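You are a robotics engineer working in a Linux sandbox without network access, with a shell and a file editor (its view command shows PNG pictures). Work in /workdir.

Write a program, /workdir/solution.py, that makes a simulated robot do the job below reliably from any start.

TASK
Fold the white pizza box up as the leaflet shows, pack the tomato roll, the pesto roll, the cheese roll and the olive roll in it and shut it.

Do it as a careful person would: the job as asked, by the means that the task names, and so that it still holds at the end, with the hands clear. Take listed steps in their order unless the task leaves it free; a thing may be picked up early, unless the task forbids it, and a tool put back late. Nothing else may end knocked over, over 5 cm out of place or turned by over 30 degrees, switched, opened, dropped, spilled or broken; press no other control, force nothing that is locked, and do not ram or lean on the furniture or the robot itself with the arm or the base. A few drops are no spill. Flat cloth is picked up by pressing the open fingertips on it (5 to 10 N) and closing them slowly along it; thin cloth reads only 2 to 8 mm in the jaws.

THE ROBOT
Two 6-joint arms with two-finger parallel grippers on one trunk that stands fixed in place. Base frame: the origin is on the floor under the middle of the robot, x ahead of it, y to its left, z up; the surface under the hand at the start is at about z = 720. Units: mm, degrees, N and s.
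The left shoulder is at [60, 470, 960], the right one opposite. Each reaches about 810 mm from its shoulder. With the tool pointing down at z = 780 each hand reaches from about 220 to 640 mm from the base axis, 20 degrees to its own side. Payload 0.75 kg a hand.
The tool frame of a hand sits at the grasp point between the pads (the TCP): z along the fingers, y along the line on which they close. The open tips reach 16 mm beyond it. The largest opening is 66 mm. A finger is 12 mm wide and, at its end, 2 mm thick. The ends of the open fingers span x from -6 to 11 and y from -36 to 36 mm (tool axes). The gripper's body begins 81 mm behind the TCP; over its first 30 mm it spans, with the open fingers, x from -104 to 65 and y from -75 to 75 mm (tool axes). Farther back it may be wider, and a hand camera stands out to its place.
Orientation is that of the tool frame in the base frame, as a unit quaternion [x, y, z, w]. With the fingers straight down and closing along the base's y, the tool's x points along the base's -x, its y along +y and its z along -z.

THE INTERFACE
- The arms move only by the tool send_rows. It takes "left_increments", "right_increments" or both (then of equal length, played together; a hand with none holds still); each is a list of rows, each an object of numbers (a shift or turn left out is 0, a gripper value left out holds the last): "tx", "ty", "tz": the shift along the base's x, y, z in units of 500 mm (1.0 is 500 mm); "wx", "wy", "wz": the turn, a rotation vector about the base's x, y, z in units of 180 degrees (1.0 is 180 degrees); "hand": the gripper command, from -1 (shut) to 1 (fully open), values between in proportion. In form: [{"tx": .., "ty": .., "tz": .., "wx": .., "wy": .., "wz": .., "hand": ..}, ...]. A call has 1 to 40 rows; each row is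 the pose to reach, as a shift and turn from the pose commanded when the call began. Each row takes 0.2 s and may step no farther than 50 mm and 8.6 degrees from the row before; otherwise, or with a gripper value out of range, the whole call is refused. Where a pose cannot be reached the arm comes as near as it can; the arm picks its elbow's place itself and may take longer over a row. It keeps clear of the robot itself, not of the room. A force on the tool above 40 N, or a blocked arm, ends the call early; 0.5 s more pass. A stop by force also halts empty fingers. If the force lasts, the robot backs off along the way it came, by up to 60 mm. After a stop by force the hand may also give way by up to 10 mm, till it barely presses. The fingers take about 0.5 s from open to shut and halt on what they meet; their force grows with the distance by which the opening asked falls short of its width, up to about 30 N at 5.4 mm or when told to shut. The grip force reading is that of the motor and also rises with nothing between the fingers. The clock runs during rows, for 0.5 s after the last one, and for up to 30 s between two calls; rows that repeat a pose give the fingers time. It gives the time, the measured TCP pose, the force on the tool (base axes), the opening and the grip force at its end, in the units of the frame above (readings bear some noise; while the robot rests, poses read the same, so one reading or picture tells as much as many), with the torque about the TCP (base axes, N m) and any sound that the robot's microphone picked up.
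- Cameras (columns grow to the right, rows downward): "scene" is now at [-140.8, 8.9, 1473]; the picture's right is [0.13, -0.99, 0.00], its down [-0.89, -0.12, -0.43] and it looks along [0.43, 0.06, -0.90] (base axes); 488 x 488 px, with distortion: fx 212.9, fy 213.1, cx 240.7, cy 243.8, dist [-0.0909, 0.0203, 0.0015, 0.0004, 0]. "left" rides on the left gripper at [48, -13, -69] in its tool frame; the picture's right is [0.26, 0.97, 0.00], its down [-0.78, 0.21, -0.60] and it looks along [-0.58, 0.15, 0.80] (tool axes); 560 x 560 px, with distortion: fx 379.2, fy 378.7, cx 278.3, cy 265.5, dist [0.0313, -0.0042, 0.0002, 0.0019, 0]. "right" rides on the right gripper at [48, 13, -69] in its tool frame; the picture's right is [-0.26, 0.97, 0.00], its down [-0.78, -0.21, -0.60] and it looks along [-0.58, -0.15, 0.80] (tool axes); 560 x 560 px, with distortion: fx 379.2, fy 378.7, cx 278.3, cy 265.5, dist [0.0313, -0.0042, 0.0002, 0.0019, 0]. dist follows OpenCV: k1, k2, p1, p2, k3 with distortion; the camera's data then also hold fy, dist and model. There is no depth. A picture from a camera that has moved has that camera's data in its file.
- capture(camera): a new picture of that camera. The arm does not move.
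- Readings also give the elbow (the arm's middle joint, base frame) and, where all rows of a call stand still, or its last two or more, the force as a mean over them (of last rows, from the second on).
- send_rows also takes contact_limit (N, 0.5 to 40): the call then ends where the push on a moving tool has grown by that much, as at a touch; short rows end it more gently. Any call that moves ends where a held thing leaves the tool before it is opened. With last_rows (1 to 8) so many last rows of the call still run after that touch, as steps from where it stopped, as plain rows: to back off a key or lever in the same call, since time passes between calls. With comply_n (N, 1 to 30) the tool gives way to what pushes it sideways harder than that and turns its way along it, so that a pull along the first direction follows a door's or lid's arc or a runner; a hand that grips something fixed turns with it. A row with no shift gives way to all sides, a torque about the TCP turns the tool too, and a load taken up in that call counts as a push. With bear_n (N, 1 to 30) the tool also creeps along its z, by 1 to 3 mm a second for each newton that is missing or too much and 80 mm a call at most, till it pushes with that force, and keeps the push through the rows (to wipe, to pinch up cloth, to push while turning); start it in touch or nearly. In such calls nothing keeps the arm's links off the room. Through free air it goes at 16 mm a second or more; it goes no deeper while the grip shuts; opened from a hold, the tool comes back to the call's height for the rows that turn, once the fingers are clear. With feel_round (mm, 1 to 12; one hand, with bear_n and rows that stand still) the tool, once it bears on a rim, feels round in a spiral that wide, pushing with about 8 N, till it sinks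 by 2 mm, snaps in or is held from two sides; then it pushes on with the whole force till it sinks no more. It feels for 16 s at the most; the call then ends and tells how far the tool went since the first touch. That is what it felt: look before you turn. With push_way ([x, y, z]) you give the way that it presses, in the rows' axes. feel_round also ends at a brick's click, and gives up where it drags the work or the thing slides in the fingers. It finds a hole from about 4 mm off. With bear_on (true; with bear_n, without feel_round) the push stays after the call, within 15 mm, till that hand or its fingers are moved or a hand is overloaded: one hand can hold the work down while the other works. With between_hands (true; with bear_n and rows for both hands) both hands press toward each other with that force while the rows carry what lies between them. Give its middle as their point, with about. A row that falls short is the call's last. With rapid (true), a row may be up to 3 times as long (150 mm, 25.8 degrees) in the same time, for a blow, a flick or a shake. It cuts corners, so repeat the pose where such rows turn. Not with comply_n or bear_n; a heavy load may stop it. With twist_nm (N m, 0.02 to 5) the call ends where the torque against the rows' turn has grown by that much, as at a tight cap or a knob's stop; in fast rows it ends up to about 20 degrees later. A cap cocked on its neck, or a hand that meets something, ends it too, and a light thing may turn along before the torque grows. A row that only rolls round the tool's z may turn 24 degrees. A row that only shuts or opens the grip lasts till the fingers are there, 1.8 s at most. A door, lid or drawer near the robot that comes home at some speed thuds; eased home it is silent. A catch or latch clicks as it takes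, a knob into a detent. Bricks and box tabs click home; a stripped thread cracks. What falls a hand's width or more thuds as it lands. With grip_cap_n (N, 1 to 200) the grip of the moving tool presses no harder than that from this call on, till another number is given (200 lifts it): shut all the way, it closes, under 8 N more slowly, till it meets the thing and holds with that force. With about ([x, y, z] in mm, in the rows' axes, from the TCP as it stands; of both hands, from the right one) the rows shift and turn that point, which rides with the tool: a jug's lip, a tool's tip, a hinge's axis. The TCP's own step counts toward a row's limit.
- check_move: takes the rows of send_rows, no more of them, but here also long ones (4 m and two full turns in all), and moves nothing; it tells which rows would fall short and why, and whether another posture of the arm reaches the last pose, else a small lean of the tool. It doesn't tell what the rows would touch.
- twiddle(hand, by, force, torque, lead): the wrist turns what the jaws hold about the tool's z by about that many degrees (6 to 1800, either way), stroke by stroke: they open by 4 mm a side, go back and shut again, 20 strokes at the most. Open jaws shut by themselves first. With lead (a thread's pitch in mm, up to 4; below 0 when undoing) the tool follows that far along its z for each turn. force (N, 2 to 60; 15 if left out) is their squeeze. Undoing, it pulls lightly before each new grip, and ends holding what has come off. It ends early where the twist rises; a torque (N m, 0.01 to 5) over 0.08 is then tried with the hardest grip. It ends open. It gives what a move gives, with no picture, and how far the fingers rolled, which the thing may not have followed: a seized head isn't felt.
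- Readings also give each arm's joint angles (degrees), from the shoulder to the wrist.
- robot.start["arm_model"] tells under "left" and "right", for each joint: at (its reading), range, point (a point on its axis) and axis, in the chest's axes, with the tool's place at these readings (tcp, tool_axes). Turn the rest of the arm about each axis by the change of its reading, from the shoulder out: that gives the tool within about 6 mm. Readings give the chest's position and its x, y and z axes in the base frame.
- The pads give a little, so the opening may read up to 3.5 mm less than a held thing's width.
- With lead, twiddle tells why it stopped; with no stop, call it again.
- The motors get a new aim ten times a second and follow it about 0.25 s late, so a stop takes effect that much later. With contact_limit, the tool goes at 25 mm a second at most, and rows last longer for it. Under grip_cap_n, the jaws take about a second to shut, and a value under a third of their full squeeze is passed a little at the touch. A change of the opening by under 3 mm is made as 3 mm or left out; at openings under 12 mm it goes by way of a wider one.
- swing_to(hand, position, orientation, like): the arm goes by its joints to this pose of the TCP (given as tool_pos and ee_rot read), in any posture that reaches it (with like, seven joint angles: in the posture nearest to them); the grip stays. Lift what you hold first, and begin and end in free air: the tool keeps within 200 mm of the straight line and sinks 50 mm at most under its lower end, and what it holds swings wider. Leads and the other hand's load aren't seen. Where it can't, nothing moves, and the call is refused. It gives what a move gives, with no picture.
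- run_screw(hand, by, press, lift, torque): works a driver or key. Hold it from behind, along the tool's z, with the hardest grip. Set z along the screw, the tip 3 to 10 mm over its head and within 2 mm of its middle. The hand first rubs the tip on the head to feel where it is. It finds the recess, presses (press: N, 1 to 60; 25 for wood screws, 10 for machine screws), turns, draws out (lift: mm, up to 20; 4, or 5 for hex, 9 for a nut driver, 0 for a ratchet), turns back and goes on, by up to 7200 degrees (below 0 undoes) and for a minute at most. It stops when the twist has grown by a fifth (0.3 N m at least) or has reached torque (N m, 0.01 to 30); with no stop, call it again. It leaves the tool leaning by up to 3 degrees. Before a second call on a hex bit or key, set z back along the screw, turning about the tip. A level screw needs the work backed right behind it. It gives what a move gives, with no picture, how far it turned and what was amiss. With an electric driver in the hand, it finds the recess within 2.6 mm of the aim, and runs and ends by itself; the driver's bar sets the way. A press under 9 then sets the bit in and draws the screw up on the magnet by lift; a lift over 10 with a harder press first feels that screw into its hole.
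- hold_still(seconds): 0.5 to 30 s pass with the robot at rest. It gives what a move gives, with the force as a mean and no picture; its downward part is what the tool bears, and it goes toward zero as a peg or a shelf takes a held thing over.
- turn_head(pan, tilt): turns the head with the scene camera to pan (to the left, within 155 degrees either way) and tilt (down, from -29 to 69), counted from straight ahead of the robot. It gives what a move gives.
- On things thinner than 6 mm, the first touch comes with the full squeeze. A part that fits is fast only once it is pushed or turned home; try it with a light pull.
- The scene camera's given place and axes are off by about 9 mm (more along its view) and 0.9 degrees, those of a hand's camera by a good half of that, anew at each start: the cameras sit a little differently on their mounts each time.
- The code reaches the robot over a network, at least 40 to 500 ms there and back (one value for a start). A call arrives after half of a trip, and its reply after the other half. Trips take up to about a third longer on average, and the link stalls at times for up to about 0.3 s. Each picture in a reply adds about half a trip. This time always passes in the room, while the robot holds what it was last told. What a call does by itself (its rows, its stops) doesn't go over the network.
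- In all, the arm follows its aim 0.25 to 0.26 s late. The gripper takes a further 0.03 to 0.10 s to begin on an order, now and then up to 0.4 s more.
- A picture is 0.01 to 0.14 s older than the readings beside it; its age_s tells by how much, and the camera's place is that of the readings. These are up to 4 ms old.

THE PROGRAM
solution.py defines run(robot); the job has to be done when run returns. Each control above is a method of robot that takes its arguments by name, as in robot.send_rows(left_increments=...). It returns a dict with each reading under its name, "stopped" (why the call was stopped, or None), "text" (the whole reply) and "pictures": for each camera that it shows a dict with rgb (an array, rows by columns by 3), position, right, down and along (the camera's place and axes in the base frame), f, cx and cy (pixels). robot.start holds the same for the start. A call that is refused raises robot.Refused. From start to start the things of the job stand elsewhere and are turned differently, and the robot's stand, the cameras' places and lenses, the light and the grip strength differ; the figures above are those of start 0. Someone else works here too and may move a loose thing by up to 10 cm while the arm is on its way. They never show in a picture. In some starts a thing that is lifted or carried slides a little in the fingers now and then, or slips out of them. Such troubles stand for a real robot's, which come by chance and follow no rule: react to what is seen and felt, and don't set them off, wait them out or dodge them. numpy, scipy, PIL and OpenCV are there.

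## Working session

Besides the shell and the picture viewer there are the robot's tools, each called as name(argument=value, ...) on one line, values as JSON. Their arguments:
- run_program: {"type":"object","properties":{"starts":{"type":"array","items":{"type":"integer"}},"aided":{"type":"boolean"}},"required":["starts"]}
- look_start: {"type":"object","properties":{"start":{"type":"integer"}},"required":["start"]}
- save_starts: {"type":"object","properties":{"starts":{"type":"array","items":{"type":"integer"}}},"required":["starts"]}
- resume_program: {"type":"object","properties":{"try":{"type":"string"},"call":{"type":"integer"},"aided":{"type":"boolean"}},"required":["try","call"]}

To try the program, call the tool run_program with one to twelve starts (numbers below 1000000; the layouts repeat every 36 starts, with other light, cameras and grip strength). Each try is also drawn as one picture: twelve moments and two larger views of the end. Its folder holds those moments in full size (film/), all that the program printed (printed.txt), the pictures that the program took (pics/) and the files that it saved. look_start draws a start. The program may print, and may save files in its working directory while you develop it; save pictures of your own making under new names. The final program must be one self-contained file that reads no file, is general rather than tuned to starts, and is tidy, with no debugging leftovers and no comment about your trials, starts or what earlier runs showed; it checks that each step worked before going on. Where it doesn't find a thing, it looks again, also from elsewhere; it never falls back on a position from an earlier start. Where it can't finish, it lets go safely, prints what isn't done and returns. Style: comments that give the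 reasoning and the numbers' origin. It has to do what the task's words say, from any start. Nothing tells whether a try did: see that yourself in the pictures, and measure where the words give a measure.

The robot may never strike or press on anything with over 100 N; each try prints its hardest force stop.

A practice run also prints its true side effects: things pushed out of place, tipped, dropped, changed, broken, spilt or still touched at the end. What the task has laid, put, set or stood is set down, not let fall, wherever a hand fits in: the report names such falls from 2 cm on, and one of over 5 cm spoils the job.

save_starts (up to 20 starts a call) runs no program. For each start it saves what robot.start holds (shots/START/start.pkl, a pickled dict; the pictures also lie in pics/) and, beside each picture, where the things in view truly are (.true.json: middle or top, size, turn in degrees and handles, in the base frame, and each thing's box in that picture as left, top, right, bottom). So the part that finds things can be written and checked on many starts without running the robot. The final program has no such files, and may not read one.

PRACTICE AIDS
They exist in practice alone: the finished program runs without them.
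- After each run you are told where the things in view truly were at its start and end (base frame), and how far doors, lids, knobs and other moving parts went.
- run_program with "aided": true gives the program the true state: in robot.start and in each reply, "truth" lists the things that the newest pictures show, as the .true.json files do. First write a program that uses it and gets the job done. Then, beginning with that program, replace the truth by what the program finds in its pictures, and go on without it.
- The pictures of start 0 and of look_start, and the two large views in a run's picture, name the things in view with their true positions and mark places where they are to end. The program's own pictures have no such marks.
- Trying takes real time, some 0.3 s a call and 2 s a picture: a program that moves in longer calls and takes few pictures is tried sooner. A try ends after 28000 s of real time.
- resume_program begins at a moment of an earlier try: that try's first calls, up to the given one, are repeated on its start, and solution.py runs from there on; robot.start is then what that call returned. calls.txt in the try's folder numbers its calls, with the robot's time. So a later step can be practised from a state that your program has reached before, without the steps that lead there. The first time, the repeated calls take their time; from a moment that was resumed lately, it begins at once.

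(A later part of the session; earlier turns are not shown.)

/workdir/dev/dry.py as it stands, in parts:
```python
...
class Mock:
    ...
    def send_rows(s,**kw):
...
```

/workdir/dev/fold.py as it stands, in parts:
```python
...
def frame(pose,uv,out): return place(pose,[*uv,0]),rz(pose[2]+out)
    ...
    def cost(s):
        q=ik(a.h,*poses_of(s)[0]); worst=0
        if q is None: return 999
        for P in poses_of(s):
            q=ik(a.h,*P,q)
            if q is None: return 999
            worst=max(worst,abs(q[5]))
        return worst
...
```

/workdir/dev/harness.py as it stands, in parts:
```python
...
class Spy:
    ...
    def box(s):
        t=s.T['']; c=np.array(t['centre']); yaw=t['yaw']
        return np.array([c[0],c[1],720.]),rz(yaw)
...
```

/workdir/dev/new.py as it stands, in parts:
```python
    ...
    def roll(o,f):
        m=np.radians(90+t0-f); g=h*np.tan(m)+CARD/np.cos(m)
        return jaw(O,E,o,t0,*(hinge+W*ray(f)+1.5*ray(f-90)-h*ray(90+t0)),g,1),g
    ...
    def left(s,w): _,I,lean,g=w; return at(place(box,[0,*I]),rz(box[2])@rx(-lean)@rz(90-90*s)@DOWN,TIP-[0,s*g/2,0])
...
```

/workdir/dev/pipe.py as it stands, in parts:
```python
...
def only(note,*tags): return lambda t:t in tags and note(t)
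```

View /workdir/v/a.png

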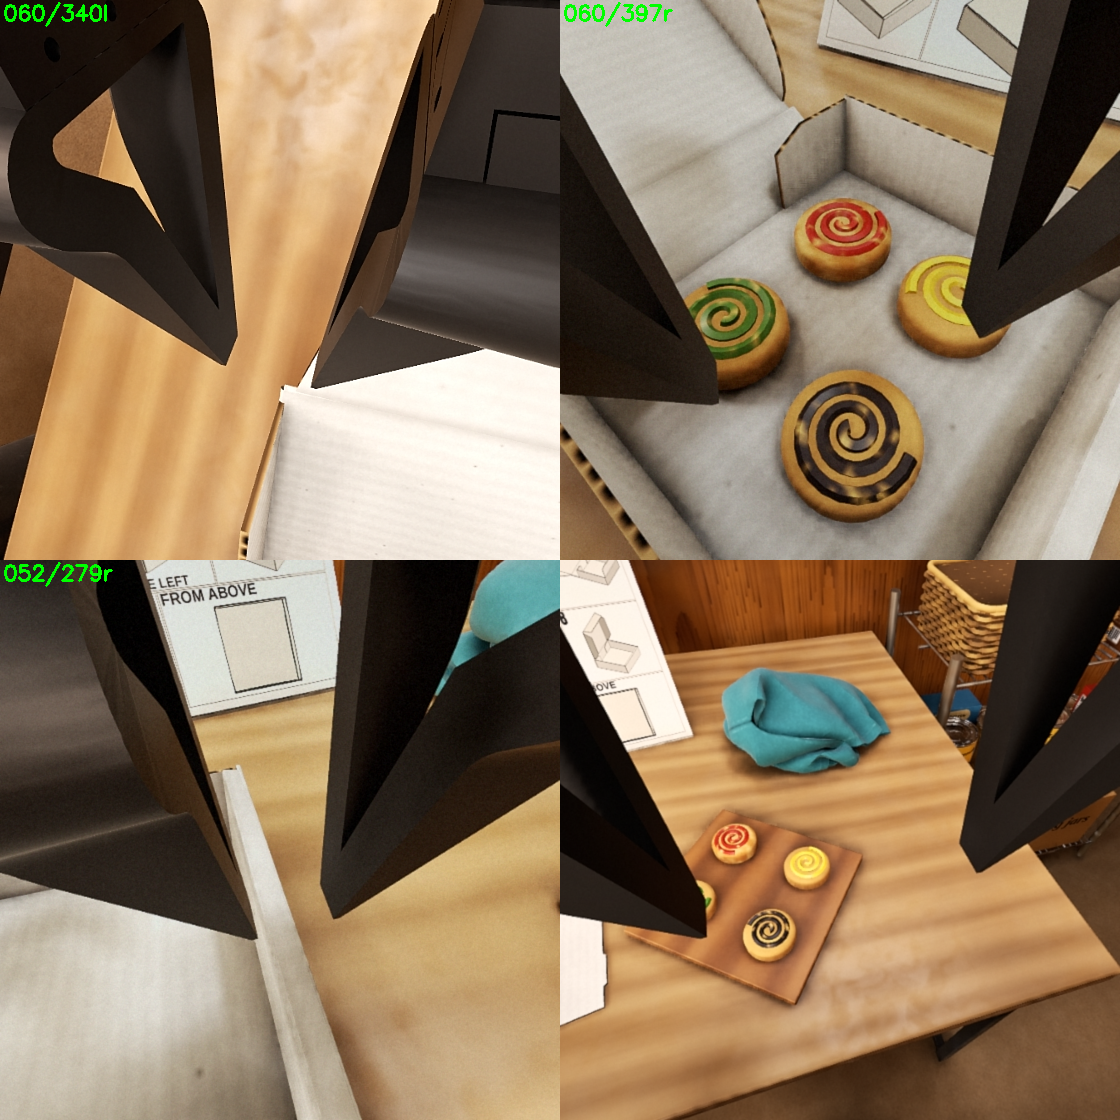

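```bash
mkdir -p /workdir/src; cd /workdir/src; cat > a_arm.py <<'E'
"""Fold the pizza box as its leaflet shows, pack the four rolls and shut the lid.

The flat blank is the yardstick: its outline calibrates both arms and their cameras. From then
on a hinged model of the box is fitted to the hand cameras' pictures before and after each fold.
The left hand does most of the folding while the right one holds the card, which slides at less
than a newton. Units are mm, degrees, N and s. A pose is (position, 3x3 axes) in the base frame.
"""
import re

import cv2
import numpy as np
from scipy.ndimage import map_coordinates
from scipy.optimize import least_squares
from scipy.spatial.transform import Rotation


class GiveUp(Exception):
    """A step cannot be done."""


# ---------------------------------------------------------------------------------- geometry

TABLE = 720.0
UP = np.array([0, 0, 1.0])
DOWN = np.diag([-1.0, 1.0, -1.0])  # the tool's axes with the fingers down, closing along y
NO_PUSH = np.zeros(3)


def ray(angle):
    return np.array([np.cos(np.radians(angle)), np.sin(np.radians(angle))])


def rx(angle):
    c, s = ray(angle)
    return np.array([[1, 0, 0], [0, c, -s], [0, s, c]])


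def ry(angle):
    c, s = ray(angle)
    return np.array([[c, 0, s], [0, 1, 0], [-s, 0, c]])


def rz(angle):
    c, s = ray(angle)
    return np.array([[c, -s, 0], [s, c, 0], [0, 0, 1]])


def turn(vector):
    return Rotation.from_rotvec(np.asarray(vector, float), degrees=True).as_matrix()


def rotvec(axes):
    return Rotation.from_matrix(axes).as_rotvec(degrees=True)


def bearing(vector):
    return np.degrees(np.arctan2(vector[1], vector[0]))


def place(spot, points):
    """Points of a thing that lies on the table at spot = (x, y, yaw), in the base frame."""
    return np.asarray(points, float) @ rz(spot[2]).T + [spot[0], spot[1], TABLE]


def moved(pose, shift):
    return pose[0] + shift, pose[1]


def line(start, end, mm, degrees):
    """Poses on the straight way after start, at most so far apart."""
    shift, spin = end[0] - start[0], rotvec(end[1] @ start[1].T)
    n = int(max(np.linalg.norm(shift) / mm, np.linalg.norm(spin) / degrees) + 0.999) or 1
    return [(start[0] + shift * i / n, turn(spin * i / n) @ start[1]) for i in range(1, n + 1)]


def span(first, last, step):
    """Evenly spaced values after first, up to last."""
    return np.linspace(first, last, int(abs(last - first) / step) + 2)[1:]


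# -------------------------------------------------------------------------------- kinematics

# From robot.start["arm_model"]: link lengths, and the upper arm's built-in kink. The right
# arm's turning joints count the other way round than the left one's.
SHOULDER = {'left': np.array([60, 470, 960.0]), 'right': np.array([60, -470, 960.0])}
SENSE = {'left': -1, 'right': 1}
UPPER_ARM, KINK, FOREARM, HAND = 305.94, 11.31, 300.0, 200.0
TIP = np.array([4.3, 0, 16.0])  # between the fingers' ends, in the tool's axes
WIDE = 66.0  # the largest opening

# Balls (x, y, z, radius in the tool's axes) round the gripper's body, camera and fingers.
BALLS = np.array([(0, 55, -96, 25), (0, -55, -96, 25), (0, 20, -96, 30), (0, -20, -96, 30),
                  (-80, 0, -100, 28), (-45, 0, -115, 28), (45, 0, -80, 25), (4, 30, 0, 10),
                  (4, -30, 0, 10), (4, 38, -35, 20), (4, -38, -35, 20), (4, 42, -65, 25),
                  (4, -42, -65, 25), (0, 0, -140, 40), (0, 0, -200, 38)], float)
PLATFORM_X, PLATFORM_Z = 185, 833  # the front upper edge of the plate that the arms stand on


def links(side, q):
    """The tool's pose, and each joint's axis and a point on it."""
    sense, shoulder = SENSE[side], SHOULDER[side]
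    waist = rz(sense * q[0])
    elbow = shoulder + waist @ ry(q[1] + KINK) @ [0, 0, UPPER_ARM]
    forearm = waist @ ry(q[1] + q[2])
    wrist = elbow + forearm[:, 2] * FOREARM
    rolled = forearm @ rz(sense * q[3])
    tool = rolled @ ry(q[4]) @ rz(sense * q[5])
    axes = np.array([sense * UP, waist[:, 1], waist[:, 1], sense * forearm[:, 2], rolled[:, 1],
                     sense * tool[:, 2]])
    points = np.array([shoulder, shoulder, elbow, wrist, wrist, wrist])
    return wrist + tool[:, 2] * HAND, tool, axes, points


def forward(side, q):
    return links(side, q)[:2]


def inverse(side, pose, near=None):
    """Joint angles for a pose, with the wrist nearest to near; None if it is too far away."""
    sense, wrist = SENSE[side], pose[0] - pose[1][:, 2] * HAND - SHOULDER[side]
    cosine = (wrist @ wrist - UPPER_ARM ** 2 - FOREARM ** 2) / (2 * UPPER_ARM * FOREARM)
    if abs(cosine) > 1:
        return None
    waist, bend = bearing(wrist), np.degrees(np.arccos(cosine))
    tilt = bearing([wrist[2], np.hypot(*wrist[:2])]) - bearing([UPPER_ARM, 0] + FOREARM * ray(bend))
    m = (rz(waist) @ ry(tilt + bend)).T @ pose[1]
    pitch = np.degrees(np.arccos(np.clip(m[2, 2], -1, 1)))
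    ways = np.array([[sense * waist, tilt - KINK, bend + KINK, sense * bearing(k * m[:2, 2]),
                      k * pitch, sense * bearing([-k * m[2, 0], k * m[2, 1]])] for k in (1, -1)])
    if near is None:
        return ways[0]
    ways[:, 3::2] = near[3::2] + (ways[:, 3::2] - near[3::2] + 180) % 360 - 180
    return ways[abs(ways - near).sum(1).argmin()]


def jacobian(side, q):
    """Metres and radians of the tool for a radian of each joint."""
    position, _, axes, points = links(side, q)
    return np.vstack([np.cross(axes, position - points).T / 1000, axes.T])


def gravity(side, q):
    """The links' weight as a torque at each joint, in N m."""
    _, tool, axes, points = links(side, q)
    shoulder, elbow, wrist = points[1:4]
    # Kilograms, centre, and how many joints carry it; the masses are fitted to the arm's sag.
    masses = [(0.95, shoulder + 0.68 * (elbow - shoulder), 2),
              (0.4, elbow + 0.35 * (wrist - elbow), 3), (0.35, elbow + 0.8 * (wrist - elbow), 4),
              (0.1, wrist + tool @ [0, 0, 45], 5), (0.65, wrist + tool @ [-8, 0, 115], 6)]
    torque = np.zeros(6)
    for mass, centre, n in masses:
        arm = (centre - points[:n]) / 1000
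        torque[:n] += 9.81 * mass * (arm[:, 0] * axes[:n, 1] - arm[:, 1] * axes[:n, 0])
    return torque


def balls(side, q):
    """Centres and radii of the balls round the hand and the forearm."""
    position, tool, _, points = links(side, q)
    forearm = points[3] + np.outer([0.2, 0.4, 0.6, 0.8, 1], points[2] - points[3])
    return np.vstack([position + BALLS[:, :3] @ tool.T, forearm]), np.r_[BALLS[:, 3], [35] * 5]


def at(point, axes, opening=0.0):
    """The pose that puts the fingers' ends on a point.

    With an opening it is the end of the finger on the tool's +y side; below 0, the other one.
    """
    return np.asarray(point, float) - axes @ (TIP + [0, opening / 2, 0]), axes


# -------------------------------------------------------------------------------------- arms

# How each joint falls short of its command, fitted to commands and readings: degrees per N m
# of the links' weight, degrees lost to friction (fixed, and per N m), and degrees per N m that
# the command has to lie beyond a contact to press on it.
SAG = np.array([0, 0.187, 0.131, 0.93, 0.69, 0])
FRICTION = np.array([0.2, 0.56, 0.42, 0.12, 0.2, 0.15])
LOAD_FRICTION = np.array([0, 0.08, 0.026, 0, 0, 0])
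GIVE = np.array([0.3, 0.22, 0.25, 1.5, 1.5, 1.5])


class Arm:
    """One soft arm: where it truly is, and what to command so that it gets somewhere."""

    def __init__(self, side, reading):
        self.side, self.other = side, None
        self.errors = np.zeros(12)  # joint offsets; shift and turn of the camera on its mount
        self.friction = np.ones(6)  # this arm's friction, as a share of the usual
        self.doubt = np.eye(12) * 0.25 ** 2  # covariance of the commanded pose and the friction
        self.opening, self.push = WIDE, NO_PUSH
        self.read(reading)
        self.halt()
        centre, axes = camera_of(reading['pictures'][side])
        position, tool = forward(side, self.q)
        self.eye = tool.T @ (centre - position), tool.T @ axes[:, 2]

    def read(self, reading):
        side = self.side
        q = np.delete(reading[side + '_joint angles'], 2)
        # The position is read more finely than the angles, so it polishes the first three.
        j = np.radians(1000) * jacobian(side, q)[:3, :3]
        miss = reading[side + '_tool_pos'] - forward(side, q)[0]
        q[:3] += np.linalg.solve(j.T @ j + np.eye(3), j.T @ miss)
        self.q, self.gap = q, reading[side + '_opening']

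    def joints(self):
        return self.q + self.errors[:6]

    def pose(self):
        return forward(self.side, self.joints())

    def heading(self, point):
        return bearing(point - SHOULDER[self.side])

    def halt(self):
        """After a stop the robot counts its rows from where the arm is."""
        self.commanded = forward(self.side, self.q - SAG * gravity(self.side, self.q))
        self.aim, self.goal, self.lead = self.q.copy(), self.pose(), np.zeros(6)
        self.doubt[:6] = self.doubt[:, :6] = 0
        self.doubt[:6, :6] = np.diag([6, 6, 6, 0.8, 0.8, 0.8]) ** 2

    def command(self, pose, push):
        """The pose to ask for, so that the tool comes to this one and presses with push."""
        q = inverse(self.side, pose, self.aim + self.errors[:6])
        if q is None:
            raise GiveUp(f'the {self.side} hand cannot reach {pose[0].round()}')
        q = q - self.errors[:6]
        load = gravity(self.side, q)
        # Friction holds each joint back against the way that it last went.
        self.lead = np.clip(self.lead + (q - self.aim) / 0.06, -1, 1)
        self.aim = q
        if push[2] < -5:
            self.lead[1] = 1
        rub = self.lead * self.friction * (FRICTION + LOAD_FRICTION * abs(load))
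        press = GIVE * (jacobian(self.side, q)[:3].T @ push)
        return forward(self.side, q - SAG * load + rub + press)

    def learn(self, before):
        """A Kalman step on the commanded pose and the friction, after a move through free air."""
        load, asked = gravity(self.side, self.q), inverse(self.side, self.commanded, self.q)
        sliding = (abs(self.lead) > 0.99) & ((self.q - before) * self.lead > 0.7)
        if asked is None or abs(self.q[4]) < 12 or not sliding.any():
            return
        j = jacobian(self.side, self.q)
        j = np.vstack([np.radians(1000) * j[:3], self.commanded[1].T @ j[3:]])
        rub = self.lead * (FRICTION + LOAD_FRICTION * abs(load))
        h = np.c_[np.linalg.inv(j), -np.diag(rub)][sliding]
        miss = (self.q - asked - SAG * load + rub * self.friction)[sliding]
        noise = np.array([0.2, 0.2, 0.2, 0.5, 0.35, 0.5])[sliding]
        spread = h @ self.doubt @ h.T + np.diag(noise ** 2)
        if miss @ np.linalg.solve(spread, miss) > 40:  # so far off that it has met something
            return
        gain = self.doubt @ h.T @ np.linalg.inv(spread)
        step = gain @ miss
        self.doubt += np.diag(np.repeat([0.15, 0.02, 0.005, 0.005], 3) ** 2) - gain @ h @ self.doubt
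        self.commanded = self.commanded[0] + step[:3], self.commanded[1] @ turn(step[3:6])
        self.friction = self.friction + step[6:]

    def room(self, q):
        """The distance that the arm would keep from the other one and from the platform."""
        mine, radii = balls(self.side, q)
        theirs, their_radii = balls(self.other.side, self.other.joints())
        apart = np.linalg.norm(mine[:, None] - theirs, axis=2) - radii[:, None] - their_radii
        plate = np.hypot(*np.maximum(mine[:, ::2] - [PLATFORM_X, PLATFORM_Z], 0).T) - radii - 16
        return min(apart.min(), plate.min())

    def strain(self, poses):
        """How awkward a run of poses is; infinite where the arm cannot follow it."""
        q, worst = None, 0
        for pose in poses:
            q = inverse(self.side, pose, q)
            # A few degrees inside the joints' ranges, and short of a stretched elbow.
            if q is None or q[1] > 66 or q[2] < 32 or q[4] > 121 or q[4] < -100:
                return np.inf
            room, rolls = self.room(q), abs(q[3::2])
            if room < 0 or rolls.max() > 168:
                return np.inf
            worst = max(worst, 2 * max(0, 25 - room) + max(0, 50 - q[2]) + max(0, 30 - abs(q[4]))
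                        + np.maximum(rolls - 90, 0).sum() / 5)
        return worst

    def choose(self, options, poses_of, cost=lambda option: 0):
        """The way of doing a move that is least awkward and costs least."""
        options = list(options)
        marks = [self.strain(poses_of(option)) + cost(option) for option in options]
        if min(marks) == np.inf:
            raise GiveUp(f'the {self.side} hand cannot reach {poses_of(options[0])[0][0].round()}')
        return options[int(np.argmin(marks))]


class Rig:
    """Both arms. A waypoint is (pose, opening, push)."""

    def __init__(self, robot):
        self.robot = robot
        self.left, self.right = self.arms = Arm('left', robot.start), Arm('right', robot.start)
        self.left.other, self.right.other = self.right, self.left

    def send(self, paths, **options):
        """Play {arm: waypoints}; gives the reply and, if cut short, the waypoint it was at."""
        orders = {arm: [(arm.command(pose, push), opening) for pose, opening, push in path]
                  for arm, path in paths.items()}
        last = {arm: arm.commanded for arm in paths}
        rows, waypoint_of_row = {arm: [] for arm in paths}, []
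        for i in range(len(next(iter(paths.values())))):
            # A row may step 50 mm and 8.6 degrees.
            n = max(len(line(last[arm], orders[arm][i][0], 48, 8.3)) for arm in paths)
            waypoint_of_row += [i] * n
            for arm in paths:
                (position, axes), opening = orders[arm][i]
                shift, spin = position - last[arm][0], rotvec(axes @ last[arm][1].T)
                rows[arm] += [(last[arm][0] + shift * k / n, turn(spin * k / n) @ last[arm][1], opening)
                              for k in range(1, n + 1)]
                last[arm] = position, axes
        done = 0
        while done < len(waypoint_of_row):
            steps = {arm: np.array([[*(position - arm.commanded[0]) / 500,
                                     *rotvec(axes @ arm.commanded[1].T) / 180, 2 * opening / WIDE - 1]
                                    for position, axes, opening in rows[arm][done:done + 40]]).clip(-9, 9)
                     for arm in paths}
            # A call ends before its turn comes near half a circle, where the rotation vector jumps.
            n = min(np.r_[np.linalg.norm(s[:, 3:6], axis=1) > 0.94, True].argmax() for s in steps.values())
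            keys = ('tx', 'ty', 'tz', 'wx', 'wy', 'wz', 'hand')
            reply = self.robot.send_rows(**options, **{
                arm.side + '_increments': [dict(zip(keys, row)) for row in steps[arm][:n].tolist()]
                for arm in paths})
            for arm in paths:
                arm.commanded = rows[arm][done + n - 1][:2]
            for arm in self.arms:
                arm.read(reply)
            if reply['stopped'] or 'approached as far' in reply['text']:
                for arm in self.arms if reply['stopped'] else paths:
                    arm.halt()
                row = re.search(r'row (\d+)', reply['stopped'] or '')
                return reply, waypoint_of_row[done + min(n, int(row[1]) if row else n) - 1]
            done += n
        return reply, None

    def play(self, paths, free=False, carrying=False, **options):
        """Follow {arm: waypoints}; free says that the way leads through free air."""
        n = max(map(len, paths.values()))
        paths = {arm: path + path[-1:] * (n - len(path)) for arm, path in paths.items()}
        before = {arm: arm.q.copy() for arm in paths}
        # A stop also takes the push off the other hand, which then has to press again.
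        holding = {arm: (arm.goal, arm.opening, arm.push) for arm in self.arms
                   if arm not in paths and arm.push.any()}
        for _ in range(12):
            for arm, path in paths.items():
                arm.goal, arm.opening, arm.push = path[-1]
            reply, reached = self.send(paths, **options)
            if reached is None:
                break
            free = False
            if carrying or 'held thing left' not in (reply['stopped'] or ''):
                for arm in paths:
                    arm.push = NO_PUSH
                if holding:
                    self.play({arm: [waypoint] * 2 for arm, waypoint in holding.items()})
                break
            # Card that gives way between the fingers counts as lost too; the fold goes on.
            paths = {arm: path[reached:] for arm, path in paths.items()}
            n = len(next(iter(paths.values())))
            paths.update({arm: [waypoint] * n for arm, waypoint in holding.items()})
        if free:
            for arm in paths:
                arm.learn(before[arm])
        return reply

    def go(self, arm, *poses, opening=None, push=NO_PUSH, mm=15, degrees=7, rest=0, **options):
        """Straight lines through the poses, in rows of so many mm, then rest rows at the end."""
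        opening, path = arm.opening if opening is None else opening, []
        for start, end in zip((arm.goal,) + poses, poses):
            path += [(pose, opening, np.array(push, float)) for pose in line(start, end, mm, degrees)]
        return self.play({arm: path + path[-1:] * rest}, **options)

    def grip(self, arm, opening, cap=200, rest=2, **options):
        return self.go(arm, arm.goal, opening=opening, rest=rest, grip_cap_n=cap, **options)

    def rise(self, arm, height=70):
        arm.goal = arm.pose()[0], arm.goal[1]
        self.go(arm, moved(arm.goal, height * UP), free=True)

    def wait(self, seconds):
        return self.robot.hold_still(seconds=seconds)

    def travel(self, arm, pose, obstacles, opening=WIDE):
        """Go by the joints, on the lowest way that keeps clear of the obstacles' points."""
        def clearance(q):
            centres, radii = balls(arm.side, q)
            apart = np.linalg.norm(centres[:, None] - obstacles, axis=2).min(1)
            return min((np.minimum(apart, centres[:, 2] - TABLE) - radii).min(), arm.room(q))

        first, final = arm.aim + arm.errors[:6], inverse(arm.side, pose)
        if final is None:
            raise GiveUp(f'the {arm.side} hand cannot reach {pose[0].round()}')
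        wanted, best = min(20, clearance(first), clearance(final)) - 3, (-np.inf, None)
        for up_first, up_last in ((0, 0), (0, 80), (80, 0), (80, 80), (0, 160), (160, 0), (160, 160)):
            stops = [first, inverse(arm.side, moved(arm.goal, up_first * UP), first),
                     inverse(arm.side, moved(pose, up_last * UP), final), final]
            if any(q is None for q in stops):
                continue
            way = np.vstack([np.linspace(a, b, int(abs(b - a).max() / 1.5) + 2)[1:]
                             for a, b in zip(stops, stops[1:])])
            best = max(best, (min(map(clearance, way[::2])), way), key=lambda b: b[0])
            if best[0] >= wanted:
                break
        if best[1] is None:
            raise GiveUp(f'the {arm.side} arm is stretched too far')
        path, last = [], arm.goal
        for q in best[1]:
            if len(line(last, forward(arm.side, q), 28, 6)) > 1:
                last = forward(arm.side, q)
                path.append((last, opening, NO_PUSH))
        return self.play({arm: path + [(pose, opening, NO_PUSH)] * 2}, free=True, grip_cap_n=200)
E
cat > b_see.py <<'E'


# ----------------------------------------------------------------------------------- the box

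CARD = 3.0  # its thickness; the creases turn about the middle of it


def mirrored(half):
    return half + [(-u, v) for u, v in half[::-1]]


def panel_table():
    """name: (parent, a point of its crease, the way out from the crease, convex outline).

    All in the flat blank's own axes, as measured in close pictures of it: from the middle of
    the floor, v towards the lid and u to the right of that, which is away from the robot.
    """
    def strip(parent, half_width, crease, end):
        outline = mirrored([(half_width, crease), (half_width, end)])
        return parent, (0, crease), 90 * np.sign(end), outline

    panels = {'floor': (None, (0, 0), 0, mirrored([(99, -94), (99, 94)])),
              'front wall': strip('floor', 100, -94, -145.1),
              'wall top': strip('front wall', 95.5, -145.1, -152),
              'inner wall': strip('wall top', 95.5, -152, -201.5),
              'back wall': strip('floor', 99, 94, 145),
              'lid': strip('back wall', 94.3, 145, 323),
              'lid flap': ('lid', (0, 323), 90, mirrored([(88, 323), (79, 364.5)]))}
    side = [(99, -91), (150.2, -91), (150.2, 91), (99, 91)]
    ear = [(102.2, 90.7), (148.2, 90.7), (148.2, 129), (140, 150), (102.2, 150)]
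    wing = [(94.3, 149.5), (105, 152.5), (120, 166.5), (137, 194), (137, 298), (94.3, 315)]
    for name, s in (('far', 1), ('near', -1)):
        panels[name + ' side'] = 'floor', (s * 99, 0), 90 - s * 90, np.array(side) * [s, 1]
        panels[name + ' wing'] = 'lid', (s * 94.3, 285), 90 - s * 90, np.array(wing) * [s, 1]
        for end, e in (('front', -1), ('back', 1)):
            outline = np.array(ear) * [s, e]
            panels[f'{name} {end} ear'] = name + ' side', (s * 127, e * 90.7), e * 90, outline
    return panels


class Panel:
    """One stiff piece of the card, with points along its rim and all over it."""

    def __init__(self, parent, crease, way_out, outline):
        self.parent, self.crease, self.way_out = parent, np.array([*crease, 0.0]), way_out
        corners = np.array(outline, float)
        ends = np.roll(corners, -1, 0)
        lengths = np.linalg.norm(ends - corners, axis=1)
        normals = (ends - corners)[:, ::-1] * [1, -1] / lengths[:, None]
        self.normals = normals * np.sign(((corners - corners.mean(0)) * normals).sum(1))[:, None]
        self.limits = (corners * self.normals).sum(1)
        rim = [[*(a + (b - a) * t), 0, *normal, 0]
               for a, b, normal, length in zip(corners, ends, self.normals, lengths) if length > 8
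               for t in np.linspace(3 / length, 1 - 3 / length, max(2, int(length / 5)))]
        self.rim, self.outward = np.hsplit(np.array(rim), 2)
        self.width = ((corners - crease) @ ray(way_out)).max()
        low, high = corners.min(0), corners.max(0)
        grid = np.mgrid[low[0]:high[0]:22, low[1]:high[1]:22, 0:1].reshape(3, -1).T
        self.cloud = np.vstack([self.rim[::3], grid[self.holds(grid)]])

    def holds(self, points, margin=0.0):
        return (points[:, :2] @ self.normals.T <= self.limits + margin).all(1)


PANELS = {name: Panel(*shape) for name, shape in panel_table().items()}


class Box:
    """The box's spot (x, y, yaw) and the angles of its creases, 0 when flat."""

    def __init__(self, spot, angles=()):
        self.spot = np.array(spot, float)
        self.angles = {**dict.fromkeys(PANELS, 0.0), **dict(angles)}

    def but(self, spot=None, angles=()):
        return Box(self.spot if spot is None else spot, {**self.angles, **dict(angles)})

    def frames(self):
        """name: (shift, axes) that take the flat blank's points to where that panel is now."""
        frames = {None: (place(self.spot, [0, 0, CARD / 2]), rz(self.spot[2]))}
        for name, panel in PANELS.items():
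            shift, axes = frames[panel.parent]
            if self.angles[name]:
                folded = axes @ rz(panel.way_out) @ ry(-self.angles[name]) @ rz(-panel.way_out)
                shift, axes = shift + (axes - folded) @ panel.crease, folded
            frames[name] = shift, axes
        return frames

    def crease(self, name):
        """A point of a crease, and axes there: x out along the unfolded flap, z out of its inside."""
        panel = PANELS[name]
        shift, axes = self.frames()[panel.parent]
        return shift + axes @ panel.crease, axes @ rz(panel.way_out)

    def cloud(self):
        frames = self.frames()
        return np.vstack([frames[name][0] + panel.cloud @ frames[name][1].T for name, panel in PANELS.items()])

    def edges(self, eye):
        """The rim points that, seen from eye, have white card on one side only.

        Gives for each its panel's number, and the point and its outward normal on the flat blank.
        """
        frames, found = self.frames(), []
        for k, (name, panel) in enumerate(PANELS.items()):
            local_eye = frames[name][1].T @ (eye - frames[name][0])
            sight = local_eye - panel.rim
            sight /= np.linalg.norm(sight, axis=1)[:, None]
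            # Rims that no crease joins to another panel show their brown cut, if they face the eye.
            cut = ~np.any([other.holds(panel.rim + panel.outward, 0.1) for other in PANELS.values()], 0)
            brown = cut & ((sight * panel.outward).sum(1) > 0.4)
            rows = np.c_[np.full(len(sight), k), panel.rim + np.sign(local_eye[2]) * CARD / 2 * UP,
                         panel.outward, brown]
            found.append(rows[abs(sight[:, 2]) > 0.08])
        found = np.vstack(found)
        owner, flat, outward, brown = found[:, 0].astype(int), found[:, 1:4], found[:, 4:7], found[:, 7] > 0
        beside, seen = self.points(owner, flat + 2 * outward), np.ones(len(owner), bool)
        for k, (name, panel) in enumerate(PANELS.items()):
            shift, axes = frames[name]
            local_eye, sight = axes.T @ (eye - shift), (beside - eye) @ axes
            depth = -local_eye[2] / np.where(sight[:, 2] == 0, 1e-9, sight[:, 2])
            hit = (owner != k) & (depth > 0) & panel.holds(local_eye + sight * depth[:, None], 1.5)
            seen &= ~(hit & ((depth < 1) | ~brown))
        return owner[seen], flat[seen], outward[seen]

    def points(self, owner, flat):
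        frames = self.frames()
        shifts, axes = (np.array([frames[name][k] for name in PANELS]) for k in (0, 1))
        return shifts[owner] + np.einsum('nij,nj->ni', axes[owner], flat)


def carried_by(name):
    """The numbers of a panel and of those that hang on it."""
    family = {name}
    for other, panel in PANELS.items():
        if panel.parent in family:
            family.add(other)
    return [k for k, other in enumerate(PANELS) if other in family]


# ------------------------------------------------------------------------------------ seeing

def camera_of(picture):
    u, _, v = np.linalg.svd(np.array([picture['right'], picture['down'], picture['along']]).T)
    return np.array(picture['position'], float), u @ v


class View:
    """A picture with its lens, and the place of its camera."""

    def __init__(self, picture, arm=None):
        self.rgb = picture['rgb'].astype(np.float32)
        self.lens = [picture[key] for key in ('f', 'fy', 'cx', 'cy')] + list(picture['dist'][:4])
        self.told = self.camera = camera_of(picture)
        if arm:
            self.side, self.q = arm.side, arm.q.copy()
            self.camera = self.corrected(arm.errors)
        smooth = cv2.GaussianBlur(self.rgb, (0, 0), 0.8)
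        red, green, blue = np.moveaxis(smooth, 2, 0)
        # The robot is the only large black thing over the table.
        dark = (smooth.max(2) < 0.36 * np.percentile(smooth.max(2), 90)).astype(np.uint8)
        size = 11 if arm else 3
        dark = cv2.morphologyEx(dark, cv2.MORPH_OPEN, np.ones((size, size)))
        self.open = cv2.dilate(dark, np.ones((size + 2, size + 2))) == 0
        # Wood and the card's brown cut have about half as much blue as red, whatever the shade;
        # the board has three fifths as much green as red, the table four fifths.
        self.white = (blue - 0.5 * red) / 100
        self.reddish = (red - green) / (red + 20) / 0.2

    def corrected(self, errors):
        """The hand camera's place, given the errors of its arm."""
        (read, read_axes), (true, axes) = forward(self.side, self.q), forward(self.side, self.q + errors[:6])
        return (true + axes @ (read_axes.T @ (self.told[0] - read) + errors[6:9]),
                axes @ turn(errors[9:]) @ read_axes.T @ self.told[1])

    def pixels(self, points, camera=None):
        centre, axes = camera or self.camera
        fx, fy, cx, cy, k1, k2, p1, p2 = self.lens
        x, y, z = np.moveaxis((points - centre) @ axes, -1, 0)
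        x, y = x / np.maximum(z, 5), y / np.maximum(z, 5)
        r = np.minimum(x * x + y * y, 3)  # beyond the picture's corners the lens model fails
        radial = 1 + k1 * r + k2 * r * r
        return np.stack([fx * (x * radial + 2 * p1 * x * y + p2 * (r + 2 * x * x)) + cx,
                         fy * (y * radial + 2 * p2 * x * y + p1 * (r + 2 * y * y)) + cy], -1)

    def sample(self, image, pixels):
        """The image at the nearest pixels; 0 outside it."""
        padded = np.pad(image, [(1, 1)] * 2 + [(0, 0)] * (image.ndim - 2))
        index = np.clip(pixels + 1.5, 0, len(padded) - 1).astype(int)
        return padded[index[..., 1], index[..., 0]]

    def normals(self, points, outward, along):
        """Pixels of edge points, and the edge's outward normal in the picture."""
        pixels = self.pixels(points)
        across = (self.pixels(points + along) - pixels)[:, ::-1] * [1, -1]
        across *= np.sign((across * (self.pixels(points + outward) - pixels)).sum(1))[:, None]
        return pixels, across / (np.linalg.norm(across, axis=1)[:, None] + 1e-9)

    def slopes(self, image, blur):
        """The way in which the image falls; every clear edge counts the same, as about 1."""
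        smooth = cv2.GaussianBlur(image, (0, 0), blur)
        slopes = -np.dstack(np.gradient(smooth)[::-1]) * blur * 2.5 / 0.35
        slopes /= np.maximum(1, np.linalg.norm(slopes, axis=2))[..., None]
        return slopes * self.open[..., None]

    def search(self, image, edges, spot, reach, turns, step):
        """Slide and turn a thing's edges (points, outward, along) to where the image shows them."""
        pixel = np.linalg.norm(place(spot, [0, 0, 0]) - self.camera[0]) / self.lens[0]
        slopes = self.slopes(image, max(1.2, 0.7 * step / pixel))
        shifts = np.mgrid[-reach:reach + 1:step, -reach:reach + 1:step, 0:1].reshape(3, -1).T
        middle, best = place(spot, [0, 0, 0]), (-np.inf, spot)
        points, outward, along = (e[::len(e) // 150 + 1] for e in edges)
        for angle in turns:
            axes = rz(angle)
            turned = middle + (points - middle) @ axes.T
            normals = self.normals(turned, outward @ axes.T, along @ axes.T)[1]
            score = (self.sample(slopes, self.pixels(turned + shifts[:, None])) * normals).sum(2).mean(1)
            best = max(best, (score.max(), spot + [*shifts[score.argmax(), :2], angle]), key=lambda b: b[0])
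        return best

    def nearest_edges(self, image, pixels, normals, reach):
        """Where the image falls most steeply near each pixel, along its normal, and if it does."""
        steps = np.arange(-reach - 1, reach + 1.1, 0.5)
        probes = pixels[:, None] + normals[:, None] * steps[:, None]
        values = map_coordinates(image, [probes[..., 1], probes[..., 0]], order=1, mode='nearest')
        fall = (values[:, :-2] - values[:, 2:]) * self.sample(self.open, probes[:, 1:-1])
        k = (fall * np.exp(-0.5 * (steps[1:-1] / reach) ** 2))[:, 1:-1].argmax(1) + 1
        before, peak, after = (fall[np.arange(len(k)), k + i] for i in (-1, 0, 1))
        vertex = 0.5 * (before - after) / np.minimum(before - 2 * peak + after, -1e-6)
        return pixels + normals * (steps[1:-1][k] + 0.5 * np.clip(vertex, -1, 1))[:, None], peak > 0.06

    def box_edges(self, box, edges=None):
        """The box's visible edges in the base frame: points, outward and along."""
        owner, flat, outward = edges or box.edges(self.camera[0])
        points = box.points(owner, flat)
        return (points, box.points(owner, flat + outward) - points,
                box.points(owner, flat + np.cross(outward, UP)) - points)

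    def scan(self, box, name, angles):
        """The box with that angle of a crease at which its flap's edges show best."""
        slopes = self.slopes(self.white, 2.5)

        def score(trial):
            pixels, normals = self.normals(*self.box_edges(trial))
            # An edge that is in plain view and doesn't show counts against the angle.
            return ((self.sample(slopes, pixels) * normals).sum(1) - 0.35 * self.sample(self.open, pixels)).sum()

        return max((box.but(angles={name: angle}) for angle in angles), key=score)

    def fit(self, box, creases=(), reaches=(9, 5, 3), slack=1.0):
        """Fit the box's spot and these creases to the nearest edges.

        The camera may be off by slack times 1.5 mm and 0.3 degrees. Gives the box, the edges
        found (points, pixels, normals), and for each panel how many were found and looked for.
        """
        start, first_camera = box, self.camera
        spread = np.r_[40, 40, 15, slack * np.repeat([1.5, 0.3], 3), [15] * len(creases)]

        def guess(x):
            angles = {name: start.angles[name] + change for name, change in zip(creases, x[9:])}
            return start.but(start.spot + x[:3], angles), (first_camera[0] + x[3:6], turn(x[6:9]) @ first_camera[1])

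        def misses(x):
            trial, camera = guess(x)
            return ((self.pixels(trial.points(owner, flat), camera) - found) * normals).sum(1)

        x = np.zeros(len(spread))
        for reach in reaches:
            edges = box.edges(self.camera[0])
            pixels, normals = self.normals(*self.box_edges(box, edges))
            in_view = self.sample(self.open, pixels)
            found, good = self.nearest_edges(self.white, pixels, normals, reach)
            owner, flat, found, normals = (e[good & in_view] for e in (edges[0], edges[1], found, normals))
            for _ in range(3):
                # Far misses are other edges. Neighbours err alike, so each counts as 2.5 px off.
                weight = 0.4 / np.sqrt(1 + (misses(x) / max(0.6, reach / 5)) ** 2)
                x = least_squares(lambda x: np.r_[weight * misses(x), x / spread], x, max_nfev=2).x
            box, self.camera = guess(x)
        close = abs(misses(x)) < 1.5
        counts = np.array([np.bincount(o, minlength=len(PANELS)) for o in (owner[close], edges[0][in_view])])
        self.camera = first_camera
        return box, (box.points(owner, flat)[close], found[close], normals[close]), counts

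    def from_above(self, image, middle, reach, step):
        """The image on the level plane through middle, rows along x, and where it is in view."""
        grid = middle + np.moveaxis(np.mgrid[-reach:reach:step, -reach:reach:step, 0:1][..., 0], 0, 2)
        pixels = self.pixels(grid).astype(np.float32)
        return grid, cv2.remap(image, pixels, None, cv2.INTER_LINEAR), self.sample(self.open, pixels)
E
cd /workdir; cat > dev/v1.py <<'E'
import pickle,glob,sys,time,json
for f in ('a_arm','b_see'): exec(open(f'/workdir/src/{f}.py').read())
np.set_printoptions(precision=1,suppress=True,linewidth=200)
worst=[]
for s in range(38):
    st=pickle.load(open(f'shots/{s}/start.pkl','rb')); T={t['name']:t for f in glob.glob(f'shots/{s}/pics/*.true.json') for t in json.load(open(f))['things']}
    t0=time.time(); v=View(st['pictures']['scene']); box=Box([430,200,0]); sc,spot=v.search(v.white,v.box_edges(box),box.spot,260,range(-60,61,4),11)
    b,_,c=v.fit(Box(spot),reaches=(3,2)); x=T['white pizza box']
    rim=np.array([[s*95,t,6,s,0,0,0,1,0] for s in (1,-1) for t in range(-90,91,12)]+[[t,s*100,6,0,s,0,1,0,0] for s in (1,-1) for t in range(-84,85,12)],float); s0=np.array([430,-150,0.])
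    sb,sp=v.search(v.reddish,(place(s0,rim[:,:3]),rim[:,3:6],rim[:,6:]),s0,260,range(-45,46,5),8); rolls=np.array([T[k]['centre'] for k in T if k.endswith('roll')])
    print(s,round(sc,2),b.spot-[*x['centre'][:2],x['yaw']],c.sum(1),round(sb,2),sp[:2]-rolls.mean(0)[:2],x['centre'][2],round(time.time()-t0,1),end='\n' if s%2 else ' | ')
E
python3 dev/v1.py
```

```text
0 0.82 [-4.6 -8.5 -0.3] [362 380] 0.69 [-12.   -4.8] 721.0 1.3 | 1 0.83 [-6.  -9.7 -0.2] [324 349] 0.77 [  1.2 -15. ] 721.0 1.2
2 0.71 [17.5 -0.7 -0. ] [305 319] 0.73 [27.   1.5] 721.0 1.3 | 3 0.57 [-15.4   4.5  -1.5] [241 264] 0.79 [-16.  10.] 721.0 1.2
4 0.75 [ 1.7 -8.7  1.2] [253 354] 0.55 [ 24. -20.] 721.0 1.2 | 5 0.72 [-1.2 10.2  0.3] [227 333] 0.75 [24.5 13. ] 721.0 1.2
6 0.77 [-16.7   2.4  -0.6] [328 351] 0.65 [-5.  7.] 721.0 1.2 | 7 0.82 [-8.1 -4.   0.4] [348 374] 0.76 [-24.    2.5] 721.0 1.2
8 0.84 [ 8.9  7.4 -0.3] [355 377] 0.66 [21.2 12.5] 721.0 1.2 | 9 0.86 [ 4.6 11.9  0.3] [353 380] 0.69 [13.  16.2] 721.0 1.2
10 0.59 [  5.6 -16.5  -0.4] [241 269] 0.76 [ 20.  -20.5] 721.0 1.1 | 11 0.61 [ 3.1 -2.   0.6] [263 373] 0.86 [23. 10.] 721.0 1.1
12 0.83 [  1.5 -16.8  -0.6] [337 380] 0.54 [ -0.8 -20. ] 721.0 1.0 | 13 0.82 [11.1 -2.5 -0.5] [359 378] 0.79 [35.  -1.8] 721.0 1.1
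14 0.83 [13.1  3.2 -0.6] [334 377] 0.65 [36. -4.] 721.0 1.1 | 15 0.77 [-1.8 -3.6  0.3] [308 319] 0.73 [ 16.5 -10.2] 721.0 1.1
16 0.79 [11.9 -3.4  0.4] [326 352] 0.67 [14.5  7.5] 721.0 1.1 | 17 0.82 [-6.9  5.7  0.8] [359 379] 0.74 [11.  10.2] 721.0 1.1
18 0.71 [ 12.4 -15.1  -1.2] [304 336] 0.65 [ 20.  -24.2] 721.0 1.0 | 19 0.83 [-5.7 -0.5 -0.8] [352 380] 0.72 [-15.    1.5] 721.0 1.0
20 0.74 [-0.7 -9.4  0.7] [319 337] 0.59 [ 17.5 -18. ] 721.0 1.0 | 21 0.81 [ 7.6 -5.7  0.2] [349 374] 0.75 [-1. -1.] 721.0 1.3
22 0.83 [ 4.7 -8.7 -0.6] [339 365] 0.81 [-5.2 -5.5] 721.0 1.3 | 23 0.64 [-22.8   5.2  -0.1] [260 295] 0.79 [-14.8   2. ] 721.0 1.3
24 0.81 [-21.8  20.9   0.4] [332 354] 0.77 [-22.   18.5] 721.0 1.2 | 25 0.68 [ 4.8 12.6 -0.1] [277 306] 0.7 [ 1.8 19. ] 721.0 1.2
26 0.75 [7.8 5.3 1. ] [319 356] 0.72 [41.2  4.8] 721.0 1.3 | 27 0.84 [  3.9 -16.3   1. ] [366 378] 0.8 [ 25.  -15.8] 721.0 1.4
28 0.65 [  5.2 -10.9   0. ] [264 303] 0.72 [ 22.8 -18.5] 721.0 1.2 | 29 0.86 [ -5.7 -26.4  -0.1] [361 369] 0.66 [ -4.8 -34.8] 721.0 1.3
30 0.8 [ 6.7 -3.7 -0.3] [347 366] 0.65 [-6. -3.] 721.0 1.1 | 31 0.77 [5.8 9.5 0.5] [313 370] 0.8 [23.2  8. ] 721.0 1.1
32 0.82 [ 0.9 20.   0.1] [351 379] 0.67 [15.2 27.2] 721.0 1.1 | 33 0.83 [10.2 -7.5  0.3] [332 344] 0.75 [ 19. -15.] 721.0 1.1
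34 0.77 [-3.4 -1.   0.8] [322 360] 0.68 [8.8 9.5] 721.0 1.1 | 35 0.83 [9.5 1.4 0.2] [352 372] 0.79 [6.  1.5] 721.0 1.1
36 0.84 [0.1 0.8 0. ] [356 380] 0.62 [-4.  -4.8] 721.0 1.1 | 37 0.85 [-4.8  4.4 -0.8] [340 361] 0.8 [-14.8   9. ] 721.0 1.1
```

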